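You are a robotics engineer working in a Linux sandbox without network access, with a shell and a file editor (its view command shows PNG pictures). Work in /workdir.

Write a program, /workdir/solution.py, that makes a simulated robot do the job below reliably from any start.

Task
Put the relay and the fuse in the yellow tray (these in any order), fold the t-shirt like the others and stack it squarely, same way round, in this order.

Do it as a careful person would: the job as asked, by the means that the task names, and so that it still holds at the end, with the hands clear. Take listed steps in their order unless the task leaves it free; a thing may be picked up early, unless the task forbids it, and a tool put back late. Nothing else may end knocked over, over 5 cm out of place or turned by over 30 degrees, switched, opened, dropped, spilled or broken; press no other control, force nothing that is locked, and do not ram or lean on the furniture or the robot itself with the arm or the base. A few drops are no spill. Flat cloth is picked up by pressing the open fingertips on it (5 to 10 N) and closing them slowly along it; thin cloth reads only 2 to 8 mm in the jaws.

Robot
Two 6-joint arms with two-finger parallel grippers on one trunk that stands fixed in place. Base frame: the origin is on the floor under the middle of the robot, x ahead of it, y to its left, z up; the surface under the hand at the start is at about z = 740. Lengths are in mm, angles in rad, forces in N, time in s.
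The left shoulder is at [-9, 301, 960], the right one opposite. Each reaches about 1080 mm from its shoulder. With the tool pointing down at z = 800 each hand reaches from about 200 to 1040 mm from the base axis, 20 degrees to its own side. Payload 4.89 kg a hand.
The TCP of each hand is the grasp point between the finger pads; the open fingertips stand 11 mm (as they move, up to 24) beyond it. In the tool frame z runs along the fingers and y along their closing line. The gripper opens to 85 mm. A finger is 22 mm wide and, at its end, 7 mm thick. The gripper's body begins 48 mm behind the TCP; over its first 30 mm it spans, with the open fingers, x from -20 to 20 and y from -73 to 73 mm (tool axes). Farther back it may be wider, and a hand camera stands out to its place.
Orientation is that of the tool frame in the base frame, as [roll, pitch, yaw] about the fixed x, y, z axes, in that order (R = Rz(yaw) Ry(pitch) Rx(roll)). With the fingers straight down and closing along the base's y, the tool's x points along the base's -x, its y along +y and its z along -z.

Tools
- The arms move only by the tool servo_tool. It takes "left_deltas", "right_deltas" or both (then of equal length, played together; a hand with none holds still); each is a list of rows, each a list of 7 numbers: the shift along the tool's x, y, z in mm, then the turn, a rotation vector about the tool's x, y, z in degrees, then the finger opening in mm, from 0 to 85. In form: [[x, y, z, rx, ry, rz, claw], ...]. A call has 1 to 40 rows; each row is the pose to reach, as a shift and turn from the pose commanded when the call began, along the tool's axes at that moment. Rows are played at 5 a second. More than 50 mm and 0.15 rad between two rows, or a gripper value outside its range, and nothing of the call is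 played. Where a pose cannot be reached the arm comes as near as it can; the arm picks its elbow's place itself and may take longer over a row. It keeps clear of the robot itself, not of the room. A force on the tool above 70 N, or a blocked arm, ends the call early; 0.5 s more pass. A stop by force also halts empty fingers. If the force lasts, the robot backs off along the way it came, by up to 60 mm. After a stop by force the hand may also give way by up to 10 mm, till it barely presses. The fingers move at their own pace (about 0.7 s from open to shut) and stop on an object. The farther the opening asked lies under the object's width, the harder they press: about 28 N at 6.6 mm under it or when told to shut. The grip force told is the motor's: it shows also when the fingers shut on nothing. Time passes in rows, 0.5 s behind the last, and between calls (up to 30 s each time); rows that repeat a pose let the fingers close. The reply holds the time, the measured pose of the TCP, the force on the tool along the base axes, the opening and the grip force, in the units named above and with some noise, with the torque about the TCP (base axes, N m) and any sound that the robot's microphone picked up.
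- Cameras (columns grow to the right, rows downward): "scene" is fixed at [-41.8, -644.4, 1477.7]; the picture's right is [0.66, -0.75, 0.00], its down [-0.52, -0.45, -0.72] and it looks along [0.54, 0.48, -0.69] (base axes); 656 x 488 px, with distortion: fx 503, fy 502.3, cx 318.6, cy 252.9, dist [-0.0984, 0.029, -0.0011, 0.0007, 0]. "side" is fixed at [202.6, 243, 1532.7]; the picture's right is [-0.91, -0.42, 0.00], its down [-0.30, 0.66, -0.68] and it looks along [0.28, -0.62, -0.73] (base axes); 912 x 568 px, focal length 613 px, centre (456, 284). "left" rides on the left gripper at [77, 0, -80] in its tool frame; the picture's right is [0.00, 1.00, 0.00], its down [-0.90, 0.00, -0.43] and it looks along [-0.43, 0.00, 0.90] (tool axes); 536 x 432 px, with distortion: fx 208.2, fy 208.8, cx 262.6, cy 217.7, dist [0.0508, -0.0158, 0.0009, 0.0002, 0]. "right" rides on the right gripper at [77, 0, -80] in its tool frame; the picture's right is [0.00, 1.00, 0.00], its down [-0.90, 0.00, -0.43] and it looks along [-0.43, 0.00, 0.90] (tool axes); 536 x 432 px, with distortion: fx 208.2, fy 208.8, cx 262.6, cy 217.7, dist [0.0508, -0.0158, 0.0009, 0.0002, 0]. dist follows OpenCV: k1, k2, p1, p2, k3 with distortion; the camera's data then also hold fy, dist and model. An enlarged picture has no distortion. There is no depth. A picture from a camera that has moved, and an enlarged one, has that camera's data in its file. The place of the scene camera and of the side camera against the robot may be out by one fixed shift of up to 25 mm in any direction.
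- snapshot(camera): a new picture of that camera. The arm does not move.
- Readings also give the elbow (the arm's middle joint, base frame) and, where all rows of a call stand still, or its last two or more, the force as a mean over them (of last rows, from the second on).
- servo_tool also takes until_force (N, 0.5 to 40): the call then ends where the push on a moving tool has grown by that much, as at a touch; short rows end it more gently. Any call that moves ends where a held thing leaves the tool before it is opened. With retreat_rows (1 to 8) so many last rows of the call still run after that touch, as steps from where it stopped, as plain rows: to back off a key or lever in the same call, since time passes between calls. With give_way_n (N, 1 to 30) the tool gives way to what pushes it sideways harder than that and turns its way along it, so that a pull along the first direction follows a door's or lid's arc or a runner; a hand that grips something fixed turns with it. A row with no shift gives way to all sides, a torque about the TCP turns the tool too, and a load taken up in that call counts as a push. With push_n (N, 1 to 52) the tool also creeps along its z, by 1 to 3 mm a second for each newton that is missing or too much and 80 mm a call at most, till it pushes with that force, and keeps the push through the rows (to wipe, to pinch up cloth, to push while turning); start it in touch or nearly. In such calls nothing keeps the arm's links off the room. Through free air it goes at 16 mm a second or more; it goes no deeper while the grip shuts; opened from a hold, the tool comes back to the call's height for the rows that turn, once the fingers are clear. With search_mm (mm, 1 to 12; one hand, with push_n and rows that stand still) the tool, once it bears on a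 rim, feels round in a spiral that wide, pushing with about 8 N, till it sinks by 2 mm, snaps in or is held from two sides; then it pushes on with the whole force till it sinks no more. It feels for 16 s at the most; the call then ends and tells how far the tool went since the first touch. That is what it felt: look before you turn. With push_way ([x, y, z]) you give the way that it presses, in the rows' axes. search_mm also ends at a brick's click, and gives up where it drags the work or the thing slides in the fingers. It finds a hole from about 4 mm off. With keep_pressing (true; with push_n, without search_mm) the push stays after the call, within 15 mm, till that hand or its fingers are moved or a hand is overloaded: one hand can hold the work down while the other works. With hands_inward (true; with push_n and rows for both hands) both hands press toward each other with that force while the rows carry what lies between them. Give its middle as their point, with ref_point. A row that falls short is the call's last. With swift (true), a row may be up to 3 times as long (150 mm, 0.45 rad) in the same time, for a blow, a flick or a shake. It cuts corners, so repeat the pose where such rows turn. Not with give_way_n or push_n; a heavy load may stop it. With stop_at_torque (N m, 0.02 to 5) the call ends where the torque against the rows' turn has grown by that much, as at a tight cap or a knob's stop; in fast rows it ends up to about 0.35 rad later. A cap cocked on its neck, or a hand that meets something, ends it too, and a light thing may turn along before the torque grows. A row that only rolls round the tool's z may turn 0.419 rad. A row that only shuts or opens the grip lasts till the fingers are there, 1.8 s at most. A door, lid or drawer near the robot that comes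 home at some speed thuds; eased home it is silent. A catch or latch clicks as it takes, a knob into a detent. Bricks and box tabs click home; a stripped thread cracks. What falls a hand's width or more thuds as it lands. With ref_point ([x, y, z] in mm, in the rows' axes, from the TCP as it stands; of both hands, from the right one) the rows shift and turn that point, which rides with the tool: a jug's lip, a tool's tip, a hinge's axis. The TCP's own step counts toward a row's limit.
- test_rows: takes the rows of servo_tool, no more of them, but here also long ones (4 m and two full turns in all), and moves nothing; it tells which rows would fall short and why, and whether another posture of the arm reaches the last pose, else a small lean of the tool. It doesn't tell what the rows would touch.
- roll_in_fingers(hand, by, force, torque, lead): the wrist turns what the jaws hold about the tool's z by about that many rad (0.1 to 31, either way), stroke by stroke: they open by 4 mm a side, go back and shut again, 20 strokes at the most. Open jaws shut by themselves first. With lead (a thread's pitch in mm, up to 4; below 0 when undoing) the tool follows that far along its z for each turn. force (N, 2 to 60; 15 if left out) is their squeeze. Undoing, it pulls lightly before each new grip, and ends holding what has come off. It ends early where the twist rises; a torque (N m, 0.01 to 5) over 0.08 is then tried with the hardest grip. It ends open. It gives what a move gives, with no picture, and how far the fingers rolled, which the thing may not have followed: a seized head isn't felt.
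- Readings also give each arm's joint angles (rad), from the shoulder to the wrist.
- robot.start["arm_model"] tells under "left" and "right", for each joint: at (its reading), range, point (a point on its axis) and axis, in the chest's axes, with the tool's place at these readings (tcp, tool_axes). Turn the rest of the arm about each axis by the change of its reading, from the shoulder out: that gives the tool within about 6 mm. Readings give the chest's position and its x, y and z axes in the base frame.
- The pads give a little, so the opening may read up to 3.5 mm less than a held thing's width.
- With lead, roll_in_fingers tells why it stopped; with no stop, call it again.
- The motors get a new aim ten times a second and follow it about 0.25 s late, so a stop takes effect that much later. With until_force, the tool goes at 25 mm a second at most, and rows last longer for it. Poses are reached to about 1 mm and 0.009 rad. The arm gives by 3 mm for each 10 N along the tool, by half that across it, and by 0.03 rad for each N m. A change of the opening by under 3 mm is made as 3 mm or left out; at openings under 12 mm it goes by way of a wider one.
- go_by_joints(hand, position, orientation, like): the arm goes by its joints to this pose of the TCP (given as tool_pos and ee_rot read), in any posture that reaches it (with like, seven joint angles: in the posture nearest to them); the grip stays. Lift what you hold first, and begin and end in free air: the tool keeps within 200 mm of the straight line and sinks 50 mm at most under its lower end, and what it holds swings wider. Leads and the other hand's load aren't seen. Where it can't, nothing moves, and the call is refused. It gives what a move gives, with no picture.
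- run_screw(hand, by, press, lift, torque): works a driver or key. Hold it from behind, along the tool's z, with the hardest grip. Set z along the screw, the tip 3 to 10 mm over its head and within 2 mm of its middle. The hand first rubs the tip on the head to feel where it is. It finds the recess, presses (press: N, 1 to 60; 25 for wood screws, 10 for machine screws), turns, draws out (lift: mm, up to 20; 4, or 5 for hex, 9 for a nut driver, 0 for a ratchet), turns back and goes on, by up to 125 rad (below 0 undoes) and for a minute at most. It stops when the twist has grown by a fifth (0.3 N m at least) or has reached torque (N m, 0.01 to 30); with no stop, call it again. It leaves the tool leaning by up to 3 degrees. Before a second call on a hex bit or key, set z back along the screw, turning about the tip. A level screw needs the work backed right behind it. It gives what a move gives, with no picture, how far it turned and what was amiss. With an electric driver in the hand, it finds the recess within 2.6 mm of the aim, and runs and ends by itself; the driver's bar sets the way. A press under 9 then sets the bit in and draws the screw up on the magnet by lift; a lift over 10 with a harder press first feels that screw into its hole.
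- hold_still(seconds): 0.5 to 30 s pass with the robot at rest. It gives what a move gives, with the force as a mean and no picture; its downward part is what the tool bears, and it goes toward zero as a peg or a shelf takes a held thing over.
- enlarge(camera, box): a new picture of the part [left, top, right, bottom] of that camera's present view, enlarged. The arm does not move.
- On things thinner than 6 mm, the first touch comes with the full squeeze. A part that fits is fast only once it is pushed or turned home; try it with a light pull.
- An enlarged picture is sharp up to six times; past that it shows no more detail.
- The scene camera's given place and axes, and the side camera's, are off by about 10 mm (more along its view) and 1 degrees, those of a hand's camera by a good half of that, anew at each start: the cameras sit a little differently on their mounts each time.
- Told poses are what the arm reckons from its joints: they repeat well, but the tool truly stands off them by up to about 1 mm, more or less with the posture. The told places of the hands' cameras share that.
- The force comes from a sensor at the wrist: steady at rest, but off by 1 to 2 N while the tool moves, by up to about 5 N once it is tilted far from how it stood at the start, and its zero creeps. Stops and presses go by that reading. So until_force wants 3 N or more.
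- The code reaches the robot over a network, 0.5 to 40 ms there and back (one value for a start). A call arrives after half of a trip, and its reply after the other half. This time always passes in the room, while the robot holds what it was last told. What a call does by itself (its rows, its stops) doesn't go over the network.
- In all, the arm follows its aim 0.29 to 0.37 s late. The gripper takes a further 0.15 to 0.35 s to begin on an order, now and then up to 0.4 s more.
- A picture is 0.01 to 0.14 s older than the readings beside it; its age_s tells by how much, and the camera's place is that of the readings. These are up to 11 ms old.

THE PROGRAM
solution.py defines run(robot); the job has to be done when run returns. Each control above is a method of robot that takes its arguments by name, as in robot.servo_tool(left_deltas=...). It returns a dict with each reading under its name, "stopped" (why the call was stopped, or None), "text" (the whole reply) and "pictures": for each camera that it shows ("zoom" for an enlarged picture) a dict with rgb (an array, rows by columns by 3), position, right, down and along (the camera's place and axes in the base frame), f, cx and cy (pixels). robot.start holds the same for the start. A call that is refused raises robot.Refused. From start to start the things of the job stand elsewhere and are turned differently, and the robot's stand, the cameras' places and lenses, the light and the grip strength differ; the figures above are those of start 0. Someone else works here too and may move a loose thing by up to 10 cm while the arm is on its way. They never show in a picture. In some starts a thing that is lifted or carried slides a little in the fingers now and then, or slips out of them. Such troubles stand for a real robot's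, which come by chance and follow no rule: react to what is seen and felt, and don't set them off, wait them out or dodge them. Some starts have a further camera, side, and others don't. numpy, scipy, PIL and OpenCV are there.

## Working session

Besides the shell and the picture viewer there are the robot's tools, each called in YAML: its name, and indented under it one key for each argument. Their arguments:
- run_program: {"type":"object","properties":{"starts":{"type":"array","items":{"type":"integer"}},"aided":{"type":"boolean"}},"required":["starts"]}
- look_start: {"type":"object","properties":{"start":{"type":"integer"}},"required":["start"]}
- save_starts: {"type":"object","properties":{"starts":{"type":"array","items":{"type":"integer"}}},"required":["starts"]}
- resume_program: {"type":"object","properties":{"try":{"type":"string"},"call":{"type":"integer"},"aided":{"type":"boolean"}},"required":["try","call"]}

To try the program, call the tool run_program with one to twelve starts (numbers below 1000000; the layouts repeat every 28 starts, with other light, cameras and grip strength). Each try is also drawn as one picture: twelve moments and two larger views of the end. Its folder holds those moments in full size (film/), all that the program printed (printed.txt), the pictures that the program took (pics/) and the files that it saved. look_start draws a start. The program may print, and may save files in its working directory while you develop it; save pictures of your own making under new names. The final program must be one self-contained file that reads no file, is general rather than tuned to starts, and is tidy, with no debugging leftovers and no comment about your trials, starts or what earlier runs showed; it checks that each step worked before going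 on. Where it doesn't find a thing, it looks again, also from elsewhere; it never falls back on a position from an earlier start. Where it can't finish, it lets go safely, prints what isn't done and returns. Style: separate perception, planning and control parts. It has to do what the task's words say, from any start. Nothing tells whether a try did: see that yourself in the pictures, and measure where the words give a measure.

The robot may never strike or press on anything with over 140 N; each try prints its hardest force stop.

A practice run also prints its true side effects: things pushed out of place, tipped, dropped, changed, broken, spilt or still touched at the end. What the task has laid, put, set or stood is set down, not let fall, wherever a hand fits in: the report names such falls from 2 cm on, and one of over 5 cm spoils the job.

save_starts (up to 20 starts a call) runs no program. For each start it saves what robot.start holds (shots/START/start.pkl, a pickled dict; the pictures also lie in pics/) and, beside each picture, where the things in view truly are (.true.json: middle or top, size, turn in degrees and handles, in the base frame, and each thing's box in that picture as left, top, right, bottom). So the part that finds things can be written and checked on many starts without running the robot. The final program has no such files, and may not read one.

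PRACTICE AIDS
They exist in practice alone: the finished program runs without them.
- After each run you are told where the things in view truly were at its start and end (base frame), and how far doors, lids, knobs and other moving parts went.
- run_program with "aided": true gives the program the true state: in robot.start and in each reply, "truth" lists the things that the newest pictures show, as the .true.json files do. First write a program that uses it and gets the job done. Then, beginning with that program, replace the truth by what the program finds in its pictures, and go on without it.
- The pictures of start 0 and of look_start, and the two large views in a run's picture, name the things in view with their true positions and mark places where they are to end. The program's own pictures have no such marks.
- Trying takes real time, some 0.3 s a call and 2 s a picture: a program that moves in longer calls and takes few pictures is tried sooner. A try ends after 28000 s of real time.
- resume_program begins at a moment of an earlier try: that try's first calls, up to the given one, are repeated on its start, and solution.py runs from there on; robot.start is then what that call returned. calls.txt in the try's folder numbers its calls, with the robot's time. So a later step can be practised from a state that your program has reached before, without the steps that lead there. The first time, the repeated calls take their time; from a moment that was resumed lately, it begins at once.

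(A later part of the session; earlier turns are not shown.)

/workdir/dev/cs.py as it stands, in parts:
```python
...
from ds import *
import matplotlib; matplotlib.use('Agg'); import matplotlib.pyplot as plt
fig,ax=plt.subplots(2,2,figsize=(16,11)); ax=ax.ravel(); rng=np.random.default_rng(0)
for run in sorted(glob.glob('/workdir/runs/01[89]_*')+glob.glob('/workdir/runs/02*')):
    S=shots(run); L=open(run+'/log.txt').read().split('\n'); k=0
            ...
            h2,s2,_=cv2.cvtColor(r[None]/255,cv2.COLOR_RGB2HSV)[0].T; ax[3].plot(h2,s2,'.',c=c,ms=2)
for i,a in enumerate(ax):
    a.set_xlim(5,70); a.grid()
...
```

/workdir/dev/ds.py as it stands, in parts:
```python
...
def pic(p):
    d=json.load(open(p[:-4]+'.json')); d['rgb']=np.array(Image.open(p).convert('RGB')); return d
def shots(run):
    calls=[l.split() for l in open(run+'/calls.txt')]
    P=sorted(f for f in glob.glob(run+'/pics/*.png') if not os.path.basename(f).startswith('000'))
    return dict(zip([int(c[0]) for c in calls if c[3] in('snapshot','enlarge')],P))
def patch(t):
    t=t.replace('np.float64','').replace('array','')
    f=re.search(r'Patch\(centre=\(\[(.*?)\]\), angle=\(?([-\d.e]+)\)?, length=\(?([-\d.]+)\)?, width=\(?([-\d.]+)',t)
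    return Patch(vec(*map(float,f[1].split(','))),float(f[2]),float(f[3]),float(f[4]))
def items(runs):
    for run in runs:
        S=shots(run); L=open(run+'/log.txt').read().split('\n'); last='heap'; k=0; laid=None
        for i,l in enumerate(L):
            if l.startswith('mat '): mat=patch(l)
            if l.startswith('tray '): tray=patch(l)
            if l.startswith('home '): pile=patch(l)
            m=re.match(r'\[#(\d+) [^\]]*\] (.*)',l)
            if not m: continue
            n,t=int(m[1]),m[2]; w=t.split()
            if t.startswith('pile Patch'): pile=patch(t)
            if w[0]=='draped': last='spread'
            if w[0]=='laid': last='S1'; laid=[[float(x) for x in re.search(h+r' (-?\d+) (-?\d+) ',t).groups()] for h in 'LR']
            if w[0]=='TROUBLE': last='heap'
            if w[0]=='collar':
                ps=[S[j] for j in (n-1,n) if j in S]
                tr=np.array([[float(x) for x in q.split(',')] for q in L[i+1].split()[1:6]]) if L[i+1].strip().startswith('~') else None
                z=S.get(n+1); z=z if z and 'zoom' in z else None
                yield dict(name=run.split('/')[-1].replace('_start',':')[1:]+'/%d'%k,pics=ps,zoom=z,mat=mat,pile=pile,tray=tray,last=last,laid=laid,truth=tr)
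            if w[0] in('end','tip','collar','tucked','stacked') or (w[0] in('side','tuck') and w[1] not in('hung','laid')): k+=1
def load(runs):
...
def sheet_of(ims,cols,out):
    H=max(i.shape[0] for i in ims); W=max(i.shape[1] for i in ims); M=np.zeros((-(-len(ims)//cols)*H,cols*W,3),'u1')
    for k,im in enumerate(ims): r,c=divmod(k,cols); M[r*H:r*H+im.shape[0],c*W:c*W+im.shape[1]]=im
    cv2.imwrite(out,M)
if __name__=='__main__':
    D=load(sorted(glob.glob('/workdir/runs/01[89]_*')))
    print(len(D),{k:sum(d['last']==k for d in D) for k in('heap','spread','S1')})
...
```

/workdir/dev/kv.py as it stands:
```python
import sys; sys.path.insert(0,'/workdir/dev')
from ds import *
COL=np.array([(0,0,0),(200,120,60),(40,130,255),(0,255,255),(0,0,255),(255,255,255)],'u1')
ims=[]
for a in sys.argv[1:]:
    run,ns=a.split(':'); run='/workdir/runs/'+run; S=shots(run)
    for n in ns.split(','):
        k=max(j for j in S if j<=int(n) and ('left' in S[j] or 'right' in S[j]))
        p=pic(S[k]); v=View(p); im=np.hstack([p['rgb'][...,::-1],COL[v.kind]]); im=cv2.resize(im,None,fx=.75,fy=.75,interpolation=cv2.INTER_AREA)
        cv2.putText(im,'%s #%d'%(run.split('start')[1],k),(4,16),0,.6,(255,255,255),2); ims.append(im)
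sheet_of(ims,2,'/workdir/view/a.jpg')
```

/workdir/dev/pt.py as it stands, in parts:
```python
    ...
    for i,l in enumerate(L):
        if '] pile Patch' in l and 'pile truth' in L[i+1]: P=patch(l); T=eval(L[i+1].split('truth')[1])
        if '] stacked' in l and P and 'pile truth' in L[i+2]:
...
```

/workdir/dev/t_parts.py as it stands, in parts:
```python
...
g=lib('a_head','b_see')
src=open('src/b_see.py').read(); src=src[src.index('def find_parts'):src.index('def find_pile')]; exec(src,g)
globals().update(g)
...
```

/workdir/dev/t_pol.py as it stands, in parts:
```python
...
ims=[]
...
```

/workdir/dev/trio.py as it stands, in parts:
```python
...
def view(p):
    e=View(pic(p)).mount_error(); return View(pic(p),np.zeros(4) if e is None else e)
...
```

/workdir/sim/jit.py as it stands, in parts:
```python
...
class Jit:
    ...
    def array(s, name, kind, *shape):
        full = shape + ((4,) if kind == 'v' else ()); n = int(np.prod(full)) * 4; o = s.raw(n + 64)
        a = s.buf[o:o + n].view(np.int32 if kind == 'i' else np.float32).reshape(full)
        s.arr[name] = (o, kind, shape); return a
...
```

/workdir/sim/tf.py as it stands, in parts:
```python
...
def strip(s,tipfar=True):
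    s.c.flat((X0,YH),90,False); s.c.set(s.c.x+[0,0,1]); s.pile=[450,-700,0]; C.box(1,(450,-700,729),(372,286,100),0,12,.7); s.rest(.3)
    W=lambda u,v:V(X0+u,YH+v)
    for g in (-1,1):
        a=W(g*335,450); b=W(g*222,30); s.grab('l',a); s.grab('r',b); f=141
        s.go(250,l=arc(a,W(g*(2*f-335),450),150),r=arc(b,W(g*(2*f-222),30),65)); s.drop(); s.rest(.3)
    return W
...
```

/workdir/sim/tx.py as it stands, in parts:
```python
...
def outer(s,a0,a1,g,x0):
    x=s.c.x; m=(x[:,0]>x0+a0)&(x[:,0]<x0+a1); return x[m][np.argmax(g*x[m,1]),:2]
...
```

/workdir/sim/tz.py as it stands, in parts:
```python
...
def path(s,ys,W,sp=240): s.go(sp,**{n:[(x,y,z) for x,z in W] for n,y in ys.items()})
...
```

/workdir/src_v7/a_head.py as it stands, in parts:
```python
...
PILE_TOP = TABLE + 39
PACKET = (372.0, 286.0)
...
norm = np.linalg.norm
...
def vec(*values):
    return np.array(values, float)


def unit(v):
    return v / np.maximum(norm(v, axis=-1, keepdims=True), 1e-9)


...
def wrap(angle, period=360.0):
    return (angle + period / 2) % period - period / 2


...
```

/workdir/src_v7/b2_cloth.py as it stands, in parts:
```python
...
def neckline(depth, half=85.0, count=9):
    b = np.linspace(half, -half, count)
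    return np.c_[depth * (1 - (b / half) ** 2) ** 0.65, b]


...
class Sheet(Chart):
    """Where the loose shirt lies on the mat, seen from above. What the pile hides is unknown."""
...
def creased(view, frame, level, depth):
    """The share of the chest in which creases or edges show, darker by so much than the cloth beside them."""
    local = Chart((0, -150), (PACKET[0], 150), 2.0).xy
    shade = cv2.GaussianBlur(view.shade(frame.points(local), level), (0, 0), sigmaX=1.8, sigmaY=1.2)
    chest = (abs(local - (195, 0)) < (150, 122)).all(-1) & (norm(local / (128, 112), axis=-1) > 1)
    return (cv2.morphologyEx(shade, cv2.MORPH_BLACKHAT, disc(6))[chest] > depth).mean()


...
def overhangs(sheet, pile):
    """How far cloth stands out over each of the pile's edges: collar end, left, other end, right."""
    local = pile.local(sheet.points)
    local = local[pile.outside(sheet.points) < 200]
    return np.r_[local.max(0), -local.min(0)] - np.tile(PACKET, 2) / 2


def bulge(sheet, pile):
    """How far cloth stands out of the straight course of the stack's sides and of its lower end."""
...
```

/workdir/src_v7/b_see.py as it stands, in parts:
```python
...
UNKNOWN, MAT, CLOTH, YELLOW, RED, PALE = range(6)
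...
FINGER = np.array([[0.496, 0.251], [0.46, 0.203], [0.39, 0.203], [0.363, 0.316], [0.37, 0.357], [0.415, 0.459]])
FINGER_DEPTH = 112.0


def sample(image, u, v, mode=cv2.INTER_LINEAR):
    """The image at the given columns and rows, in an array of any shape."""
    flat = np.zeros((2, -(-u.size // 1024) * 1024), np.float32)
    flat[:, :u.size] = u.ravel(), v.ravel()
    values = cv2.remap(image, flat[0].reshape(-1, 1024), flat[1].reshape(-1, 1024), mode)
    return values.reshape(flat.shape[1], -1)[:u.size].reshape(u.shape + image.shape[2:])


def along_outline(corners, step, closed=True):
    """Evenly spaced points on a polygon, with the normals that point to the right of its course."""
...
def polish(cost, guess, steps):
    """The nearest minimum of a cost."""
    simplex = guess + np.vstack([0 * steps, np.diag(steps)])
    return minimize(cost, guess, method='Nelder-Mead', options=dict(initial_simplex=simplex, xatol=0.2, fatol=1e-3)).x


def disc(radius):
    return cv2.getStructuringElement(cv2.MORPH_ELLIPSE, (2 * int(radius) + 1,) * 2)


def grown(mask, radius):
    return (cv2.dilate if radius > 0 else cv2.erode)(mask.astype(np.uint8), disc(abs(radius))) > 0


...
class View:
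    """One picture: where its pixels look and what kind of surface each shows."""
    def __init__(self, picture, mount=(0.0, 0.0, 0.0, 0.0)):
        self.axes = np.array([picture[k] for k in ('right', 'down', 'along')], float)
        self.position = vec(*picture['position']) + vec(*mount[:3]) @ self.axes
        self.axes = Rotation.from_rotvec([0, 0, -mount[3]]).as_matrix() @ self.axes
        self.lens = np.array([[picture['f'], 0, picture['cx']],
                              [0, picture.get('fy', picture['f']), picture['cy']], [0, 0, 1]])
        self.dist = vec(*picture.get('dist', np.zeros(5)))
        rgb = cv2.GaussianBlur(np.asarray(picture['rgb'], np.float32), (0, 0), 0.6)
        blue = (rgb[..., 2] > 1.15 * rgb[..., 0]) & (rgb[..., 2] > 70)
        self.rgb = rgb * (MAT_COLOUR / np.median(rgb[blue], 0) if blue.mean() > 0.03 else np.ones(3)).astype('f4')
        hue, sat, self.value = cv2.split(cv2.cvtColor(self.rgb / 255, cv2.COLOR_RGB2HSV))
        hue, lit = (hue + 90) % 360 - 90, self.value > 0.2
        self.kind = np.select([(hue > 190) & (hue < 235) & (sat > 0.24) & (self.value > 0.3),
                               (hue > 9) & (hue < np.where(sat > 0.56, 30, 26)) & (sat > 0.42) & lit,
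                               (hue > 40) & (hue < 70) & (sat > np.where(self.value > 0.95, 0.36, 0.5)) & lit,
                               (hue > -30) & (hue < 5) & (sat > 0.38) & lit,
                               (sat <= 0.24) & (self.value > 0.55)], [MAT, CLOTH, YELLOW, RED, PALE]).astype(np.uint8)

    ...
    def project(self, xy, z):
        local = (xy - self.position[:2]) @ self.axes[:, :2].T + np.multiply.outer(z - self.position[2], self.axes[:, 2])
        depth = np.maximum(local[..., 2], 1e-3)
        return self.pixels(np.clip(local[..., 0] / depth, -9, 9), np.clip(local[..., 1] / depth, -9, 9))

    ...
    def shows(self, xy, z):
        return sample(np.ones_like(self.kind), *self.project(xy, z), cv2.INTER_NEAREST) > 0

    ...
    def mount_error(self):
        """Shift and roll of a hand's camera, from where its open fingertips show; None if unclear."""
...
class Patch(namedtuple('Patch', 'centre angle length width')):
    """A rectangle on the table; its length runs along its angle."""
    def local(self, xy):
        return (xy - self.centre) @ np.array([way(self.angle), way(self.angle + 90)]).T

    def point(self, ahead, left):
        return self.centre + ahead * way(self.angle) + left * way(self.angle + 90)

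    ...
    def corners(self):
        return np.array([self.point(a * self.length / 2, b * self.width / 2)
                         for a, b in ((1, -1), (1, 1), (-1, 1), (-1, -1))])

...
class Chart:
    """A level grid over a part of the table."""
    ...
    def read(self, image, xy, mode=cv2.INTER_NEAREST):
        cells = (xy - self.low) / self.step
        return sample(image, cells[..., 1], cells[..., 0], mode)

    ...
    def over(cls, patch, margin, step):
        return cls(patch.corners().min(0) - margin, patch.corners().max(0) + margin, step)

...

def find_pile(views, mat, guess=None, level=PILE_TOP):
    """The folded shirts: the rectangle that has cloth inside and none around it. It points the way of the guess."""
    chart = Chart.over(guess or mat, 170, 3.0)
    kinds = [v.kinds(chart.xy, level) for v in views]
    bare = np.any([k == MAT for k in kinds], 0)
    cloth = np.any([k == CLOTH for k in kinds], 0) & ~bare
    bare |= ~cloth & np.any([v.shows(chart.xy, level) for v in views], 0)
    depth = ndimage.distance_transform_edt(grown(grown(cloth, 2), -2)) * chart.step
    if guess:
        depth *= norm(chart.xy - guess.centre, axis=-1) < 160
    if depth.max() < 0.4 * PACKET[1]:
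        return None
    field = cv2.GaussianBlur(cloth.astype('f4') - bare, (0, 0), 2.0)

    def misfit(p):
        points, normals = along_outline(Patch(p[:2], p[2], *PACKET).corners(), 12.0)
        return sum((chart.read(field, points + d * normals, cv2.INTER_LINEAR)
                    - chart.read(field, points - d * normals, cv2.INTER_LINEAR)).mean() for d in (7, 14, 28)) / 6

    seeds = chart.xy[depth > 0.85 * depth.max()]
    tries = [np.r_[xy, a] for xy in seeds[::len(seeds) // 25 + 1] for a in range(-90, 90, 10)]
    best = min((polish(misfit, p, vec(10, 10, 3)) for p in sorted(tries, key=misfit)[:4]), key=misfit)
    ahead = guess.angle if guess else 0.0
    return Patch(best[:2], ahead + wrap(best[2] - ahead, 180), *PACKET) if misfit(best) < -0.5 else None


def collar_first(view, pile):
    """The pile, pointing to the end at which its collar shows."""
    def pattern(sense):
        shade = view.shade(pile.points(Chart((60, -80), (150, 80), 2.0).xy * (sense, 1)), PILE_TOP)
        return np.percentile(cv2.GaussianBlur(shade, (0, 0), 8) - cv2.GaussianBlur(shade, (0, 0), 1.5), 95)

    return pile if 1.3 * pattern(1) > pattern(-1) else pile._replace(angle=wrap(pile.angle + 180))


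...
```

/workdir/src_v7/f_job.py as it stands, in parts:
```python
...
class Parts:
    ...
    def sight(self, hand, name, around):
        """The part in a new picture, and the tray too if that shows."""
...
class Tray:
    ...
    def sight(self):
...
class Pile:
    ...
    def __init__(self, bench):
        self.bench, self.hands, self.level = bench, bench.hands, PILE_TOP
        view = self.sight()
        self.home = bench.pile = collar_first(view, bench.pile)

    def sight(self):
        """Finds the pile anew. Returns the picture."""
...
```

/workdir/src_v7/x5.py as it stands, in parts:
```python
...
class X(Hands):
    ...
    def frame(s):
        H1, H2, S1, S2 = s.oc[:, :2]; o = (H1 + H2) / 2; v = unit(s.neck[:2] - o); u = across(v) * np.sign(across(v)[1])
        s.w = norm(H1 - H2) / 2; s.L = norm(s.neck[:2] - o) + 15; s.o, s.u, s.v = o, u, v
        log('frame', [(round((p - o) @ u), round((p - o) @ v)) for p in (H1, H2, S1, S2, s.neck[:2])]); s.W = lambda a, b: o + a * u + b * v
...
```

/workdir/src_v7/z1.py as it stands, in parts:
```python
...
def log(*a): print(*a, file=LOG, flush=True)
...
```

View /workdir/view/a.jpg

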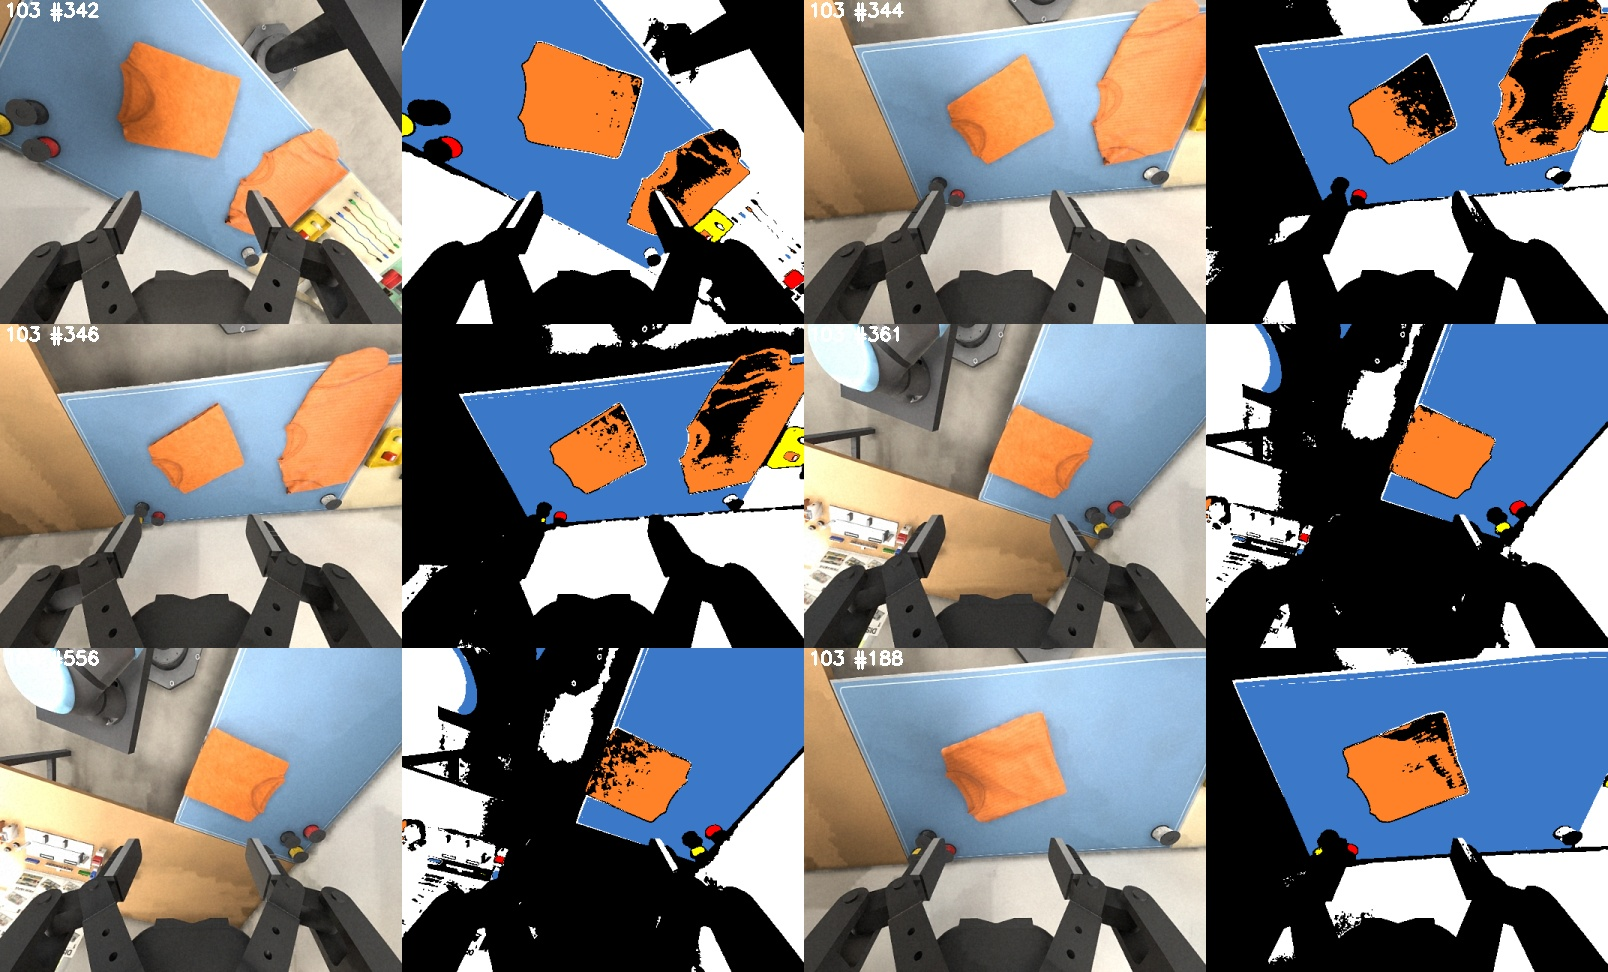

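```bash
cd /workdir && python3 - <<'EOF'
s=open('dev/cs.py').read()
s=s.replace("import matplotlib; matplotlib.use('Agg'); import matplotlib.pyplot as plt\n","""class Ax:
    def __init__(s,y0,y1):
        s.im=np.full((500,780,3),255,'u1'); s.y0,s.y1=y0,y1
        for h in range(10,70,5): cv2.line(s.im,((h-5)*12,0),((h-5)*12,500),(215,215,215)); cv2.putText(s.im,str(h),((h-5)*12,495),0,.4,(0,0,0))
        for y in np.linspace(y0,y1,9): r=int(500-500*(y-y0)/(y1-y0)); cv2.line(s.im,(0,r),(780,r),(215,215,215)); cv2.putText(s.im,'%.2f'%y,(0,r),0,.4,(0,0,0))
    def plot(s,x,y,_,c,ms):
        for a,b in zip(x,y): cv2.circle(s.im,(int((a-5)*12),int(500-500*(b-s.y0)/(s.y1-s.y0))),0,dict(r=(0,0,255),g=(0,160,0),m=(255,0,200),y=(0,200,220))[c],-1)
""").replace("fig,ax=plt.subplots(2,2,figsize=(16,11)); ax=ax.ravel();","ax=[Ax(.2,1),Ax(.2,1),Ax(100,260),Ax(.2,1)];")
s=s[:s.index('for i,a in enumerate(ax)')]+"sheet_of([a.im for a in ax],2,'/workdir/view/a.jpg')\n"
open('dev/cs.py','w').write(s)
EOF
python3 dev/cs.py
```

```text
(no output)
```

View /workdir/view/a.jpg

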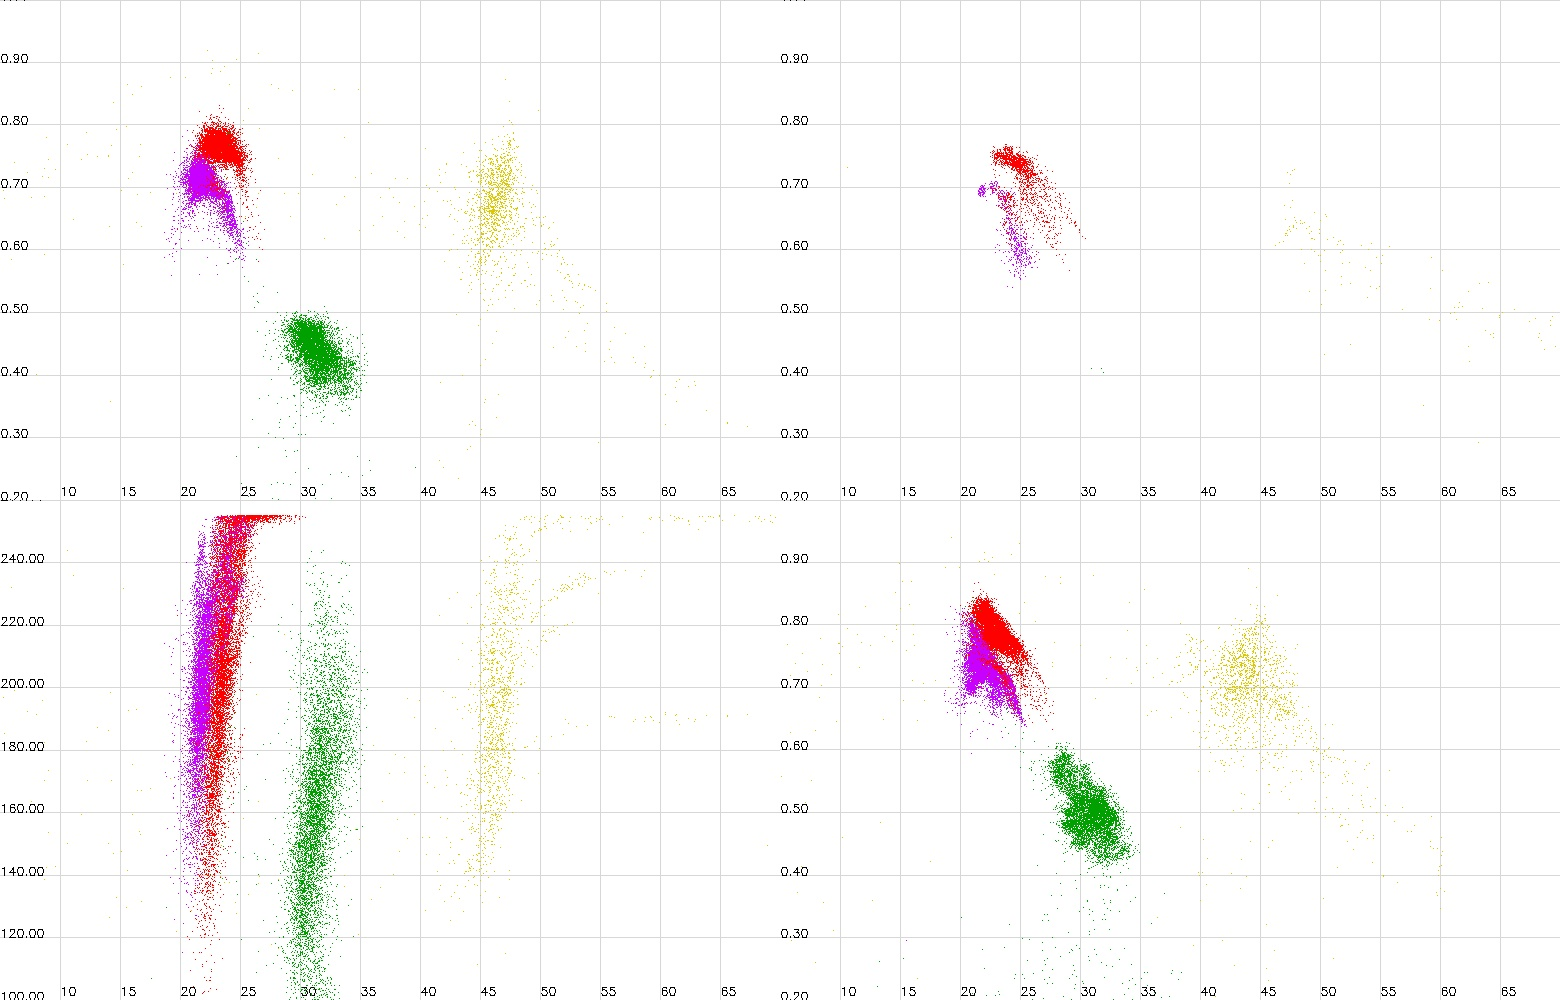

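```bash
cd /workdir && python3 - <<'EOF'
import re
s=open('src/b_see.py').read()
s=s.replace("""        hue, lit = (hue + 90) % 360 - 90, self.value > 0.2
""","""        hue, lit, glare = (hue + 90) % 360 - 90, self.value > 0.2, rgb[..., 0] > 0.95 * rgb[..., 0].max()
        yellowest = np.select([glare & (sat > 0.45), sat > 0.54], [37, 31], 26)
""").replace("(hue < np.where(sat > 0.56, 30, 26))","(hue < yellowest)")
s=s.replace("""FINGER_DEPTH = 112.0
""","""FINGER_DEPTH = 112.0
# Left half of the outline of a folded shirt, from its collar to its lower end.
FOLDED = np.array([(161.0, 35), (172, 72), (150, 88), (139, 136), (-173, 134)])
""")
old=s[s.index('def find_pile'):s.index('def collar_first')]
new='''def find_pile(views, mat, guess=None, level=PILE_TOP):
    """The folded shirts: where their outline has cloth inside and none around it. It points about the way of a guess."""
    chart = Chart.over(guess or mat, 170, 3.0)
    kinds = [v.kinds(chart.xy, level) for v in views]
    bare = np.any([k == MAT for k in kinds], 0)
    cloth = np.any([k == CLOTH for k in kinds], 0) & ~bare
    bare |= ~cloth & np.any([v.shows(chart.xy, level) for v in views], 0)
    depth = ndimage.distance_transform_edt(grown(grown(cloth, 3), -3)) * chart.step
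    if guess:
        depth *= norm(chart.xy - guess.centre, axis=-1) < 160
    if depth.max() < 0.4 * PACKET[1]:
        return None
    field = cv2.GaussianBlur(cloth.astype('f4') - bare, (0, 0), 2.0)
    points, normals = along_outline(np.vstack([FOLDED, FOLDED[::-1] * (1, -1)]), 12.0)
    probes = points + np.multiply.outer([5, 11, 24, -5, -11, -24], normals)

    def misfit(p):
        values = chart.read(field, Patch(p[:2], p[2], *PACKET).points(probes), cv2.INTER_LINEAR)
        return (values[:3].mean() - values[3:].mean()) / 2

    seeds = chart.xy[depth > 0.85 * depth.max()]
    angles = guess.angle + np.arange(-80, 81, 10) if guess else np.arange(0, 360, 10)
    tries = [np.r_[xy, a] for xy in seeds[::len(seeds) // 25 + 1] for a in angles]
    best = min((polish(misfit, p, vec(10, 10, 3)) for p in sorted(tries, key=misfit)[:5]), key=misfit)
    return Patch(best[:2], wrap(best[2]), *PACKET) if misfit(best) < -0.5 else None


'''
s=s.replace(old,new)
open('src/b_see.py','w').write(s)
s=open('src/f_job.py').read()
s=s.replace("""        view = self.sight()
        self.home = bench.pile = collar_first(view, bench.pile)
""","""        view = self.sight()
        pile = collar_first(view, bench.pile)
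        self.home = bench.pile = find_pile([view], bench.mat, pile) or pile
""")
open('src/f_job.py','w').write(s)
EOF
cat > dev/pt2.py <<'EOF'
import sys,time; sys.path.insert(0,'/workdir/dev')
from ds import *
def mv(p):
    p=pic(p); e=View(p).mount_error(); return View(p,np.zeros(4) if e is None else e)
R=[]
for run in sorted(glob.glob('/workdir/runs/01[89]_*')+glob.glob('/workdir/runs/02*')):
    S=shots(run); L=open(run+'/log.txt').read().split('\n'); out=[]; k=0
    for i,l in enumerate(L):
        if l.startswith('mat '): mat=patch(l)
        m=re.match(r'\[#(\d+) [^\]]*\] (.*)',l)
        if not m: continue
        n,t=int(m[1]),m[2]
        if t.startswith('pile P') and k<5:
            k+=1; P=patch(t); v=mv(S[n]); t0=time.time(); Q=find_pile([v],mat,P); dt=time.time()-t0; Z=find_pile([v],mat)
            T=eval(L[i+1].split('truth')[1]) if 'pile truth' in L[i+1] else None
            if Q is None: out.append('NONE#%d'%n); continue
            if T: e=np.r_[Q.local(vec(*T[0][0])),wrap(T[0][1]-Q.angle,180)]; R.append(e); out.append('T%.0f,%.0f,%.0f'%tuple(e))
            else: out.append('%.0f,%.0f,%.0f'%(*Q.local(P.centre),wrap(P.angle-Q.angle)))
            if Z is None or abs(wrap(Z.angle-Q.angle))>5: out[-1]+='(!%s)'%(Z and round(wrap(Z.angle-Q.angle)))
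    print(run[-12:],*out,'%.2fs'%dt)
print(np.mean(R,0),np.std(R,0))
EOF
python3 dev/pt2.py; python3 dev/kv.py 021_start103:342,344,346,361,556,188
```

```text
/018_start14 T-0,-4,0 0.04s
/018_start16 T1,1,1 0.03s
/018_start18 T-1,0,-0 T-3,-3,-0 T-3,-5,-0 T5,2,-0 T5,4,-0(!None) 0.04s
/018_start19 T3,4,-0 0.03s
/018_start22 T4,1,0 T4,3,0 T-2,4,0(!None) T1,4,0 0.04s
/018_start26 T0,-0,0 T-0,-3,-0 0.04s
/019_start12 T1,-4,1 T9,-1,-0 T4,-3,-0 T5,5,-0(!None) T9,-2,-1 0.04s
/019_start15 T-1,-1,0 T-1,-2,-1 T3,2,-1(!None) T1,3,-0(!None) T2,3,-0(!None) 0.04s
s/019_start2 T7,-2,1 T7,8,0(!None) T9,7,-0 T8,7,0 T3,8,-0(!None) 0.04s
/019_start27 T0,-10,1 0.04s
s/019_start5 T9,1,-0 T2,-2,0 T8,5,-1(!None) T6,8,-0 T5,8,0 0.04s
s/019_start6 T2,1,1 T3,5,0 T4,2,0 T-2,1,-0(!None) T-2,1,1(!None) 0.04s
s/020_start0 T-1,1,0(!None) T-2,1,-1(!None) T-1,1,0 T2,-1,-1 0.04s
/020_start20 T4,-0,-1 T1,2,-0(!None) T1,4,-0 T0,1,-0 T-1,7,1 0.04s
/020_start21 0.04s
s/020_start4 T1,0,-0(!None) T3,-0,0 T2,0,0(!None) T10,2,1 T-2,-0,0 0.04s
s/020_start7 T4,1,-0(!None) T4,0,0 T4,1,0(!None) T6,0,-0 T6,-9,-1 0.04s
s/020_start9 0.04s
021_start100 9,2,-1(!None) 9,-4,-1 9,-3,-0 9,-3,-0 7,4,-0 0.03s
021_start101 -29,1,-0(!None) -10,1,-1(!None) 12,1,-0 9,-1,-0 12,1,-1 0.04s
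021_start102 9,2,-1(!None) 11,2,-1(!180) 11,2,-1 -27,2,-0 9,2,-1 0.04s
021_start103 10,2,-1 6,0,-0 13,1,-0(!None) 11,2,-1 12,5,-0 0.03s
021_start104 8,0,-0 8,1,-1(!None) -20,6,1 -23,1,1 -29,-3,1 0.04s
021_start105 11,-3,-1 12,2,-1 9,2,-1(!None) 9,1,-1 12,2,-0 0.04s
021_start106 10,0,-0 12,1,-0 12,1,0 10,-1,-1 6,6,-1 0.04s
021_start107 9,3,0 9,4,-1 4,0,-0(!None) 8,1,-1(!None) 6,3,-0 0.04s
021_start108 10,-0,-0 9,2,-0(!None) 9,2,-0(!None) 9,2,-0 10,1,-0 0.04s
021_start109 9,-0,0 9,1,-0(!None) 10,1,-1(!None) 9,-1,0 10,0,-1 0.04s
021_start110 8,2,-1 -25,-4,0 5,-4,-0 9,1,-0 9,2,-0 0.04s
021_start111 11,1,-0 10,2,-1(!None) 9,2,-1 -17,-1,-3(!179) 6,-1,-1 0.04s
[2.64077256 1.22419376 0.00841361] [3.34948422 3.68419346 0.51640416]
```

View /workdir/view/a.jpg

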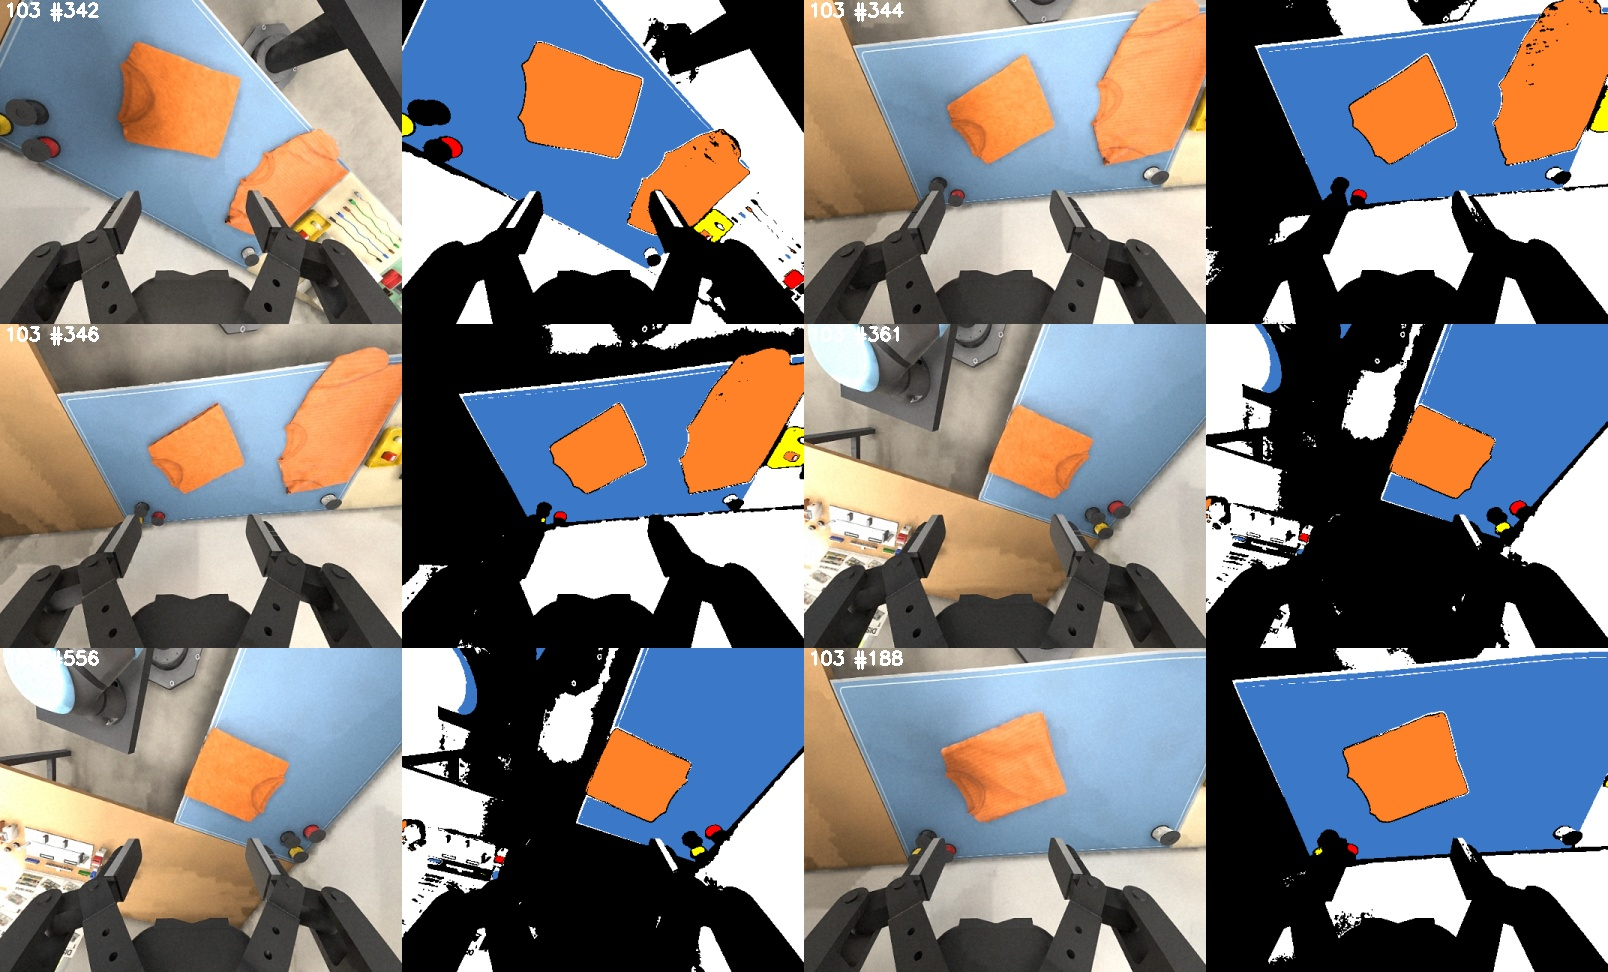

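```bash
cd /workdir && sed -i 's/glare & (sat > 0.45)/glare \& (sat > 0.43)/' src/b_see.py && cat > dev/pk.py <<'EOF'
import sys,time; sys.path.insert(0,'/workdir/dev')
from ds import *
def packets(runs):
    for run in runs:
        S=shots(run); L=open(run+'/log.txt').read().split('\n'); M=[]
        def mv(p):
            p=pic(p)
            if 'dist' in p:
                e=View(p).mount_error()
                if e is not None: M.append(e)
            return View(p,np.median(M or [np.zeros(4)],0))
        for i,l in enumerate(L):
            if l.startswith('mat '): mat=patch(l)
            if l.startswith('home '): P=patch(l); pn=None
            m=re.match(r'\[#(\d+) [^\]]*\] (.*)',l)
            if not m: continue
            n,t=int(m[1]),m[2]
            if t.startswith('pile P'): P=patch(t); pn=n
            if t.startswith('strain'): pn=n
            if t.startswith('shut'): sh=t
            if t.startswith('stacked'):
                Q=find_pile([mv(S[pn])],mat,P); zs=[k for k,p in S.items() if n-3<=k<=n and 'zoom' in p]
                if not zs: continue
                z=zs[-1]; tr=None
                if L[i+1].strip().startswith('~'): tr=np.array([[float(x) for x in w.split(',')] for w in L[i+1].split()[1:6]])
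                yield dict(name=run.split('/')[-1][1:].replace('_start',':')+'#%d'%n,pile=Q,view=mv(S[z-1]),close=mv(S[z]),mat=mat,truth=tr,shut=sh)
def top(v,P,level,s=1.25,h=(230,190)):
    g=Chart((-h[0],-h[1]),h,s).xy[::-1,::-1]; im=np.clip(sample(v.rgb,*v.project(P.points(g),level))*.9,0,255).astype('u1')[...,::-1].copy()
    return im,(lambda xy:np.round((vec(*h)-P.local(xy))/s)[...,::-1].astype('i4'))
def text(im,t,y):
    cv2.putText(im,t,(3,y),0,.45,(0,0,0),3); cv2.putText(im,t,(3,y),0,.45,(255,255,255),1)
if __name__=='__main__':
    D=list(packets(sorted(glob.glob('/workdir/runs/01[89]_*')+glob.glob('/workdir/runs/02*')))); print(len(D))
    pickle.dump([{k:(v.__dict__ if isinstance(v,View) else tuple(v) if isinstance(v,Patch) else v) for k,v in d.items()} for d in D],open('/workdir/dev/pk.pkl','wb'))
EOF
python3 dev/pk.py && cat > dev/pk2.py <<'EOF'
import sys; sys.path.insert(0,'/workdir/dev')
from pk import *
def loadpk():
    D=pickle.load(open('/workdir/dev/pk.pkl','rb'))
    for d in D:
        for k in('view','close'): v=View.__new__(View); v.__dict__=d[k]; d[k]=v
        for k in('pile','mat'): d[k]=Patch(*d[k])
    return D
def find_neckline(view, frame, level, reach):
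    curve = neckline(85, count=41)[6:-6]
    normals = unit(np.gradient(curve, axis=0)) @ np.array([[0, 1], [-1, 0]])
    chart = Chart((-reach - 20, -100 - reach), (130 + reach, 100 + reach), 1.5)
    shade = view.shade(frame.points(chart.xy), level)
    ridge = cv2.dilate(cv2.GaussianBlur(shade, (0, 0), 4.0) - cv2.GaussianBlur(shade, (0, 0), 1.0), disc(3))
    shifts = Chart((-reach, -reach), (reach + 1, reach + 1), 3.0).xy.reshape(-1, 2)
    strength = np.percentile(chart.read(ridge, curve + shifts[:, None]), 30, axis=1)
    return strength.max(), shifts[strength.argmax()]
if __name__=='__main__':
    D=loadpk(); ims=[]; level=PILE_TOP+14
    for d in D[int(sys.argv[1]):int(sys.argv[2])]:
        P=d['pile']; im,px=top(d['close'],P,level); sh=Sheet([d['view']],d['mat']._replace(length=1100,width=1500),None,level-4)
        F=Patch(P.point(172,0),P.angle+180,0,0); s,o=find_neckline(d['close'],F,level,45)
        cv2.polylines(im,[px(P.corners())],True,(255,255,0)); 
        for q in px(F.points(neckline(85,count=13)[2:-2]+o)): cv2.circle(im,tuple(int(x) for x in q),1,(0,255,0),-1)
        text(im,d['name']+' '+' '.join('%.0f'%x for x in overhangs(sh,P))+' b%.0f'%bulge(sh,P),12); text(im,'n%.3f %d %d c%.3f'%(s,*o,creased(d['close'],F._replace(centre=F.point(*o)*0+F.centre),level,.11)),362); ims.append(im)
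    sheet_of(ims,6,'/workdir/view/a.jpg')
EOF
python3 dev/pk2.py 0 18; cp view/a.jpg view/b.jpg; python3 dev/pk2.py 18 42
```

```text
39
```

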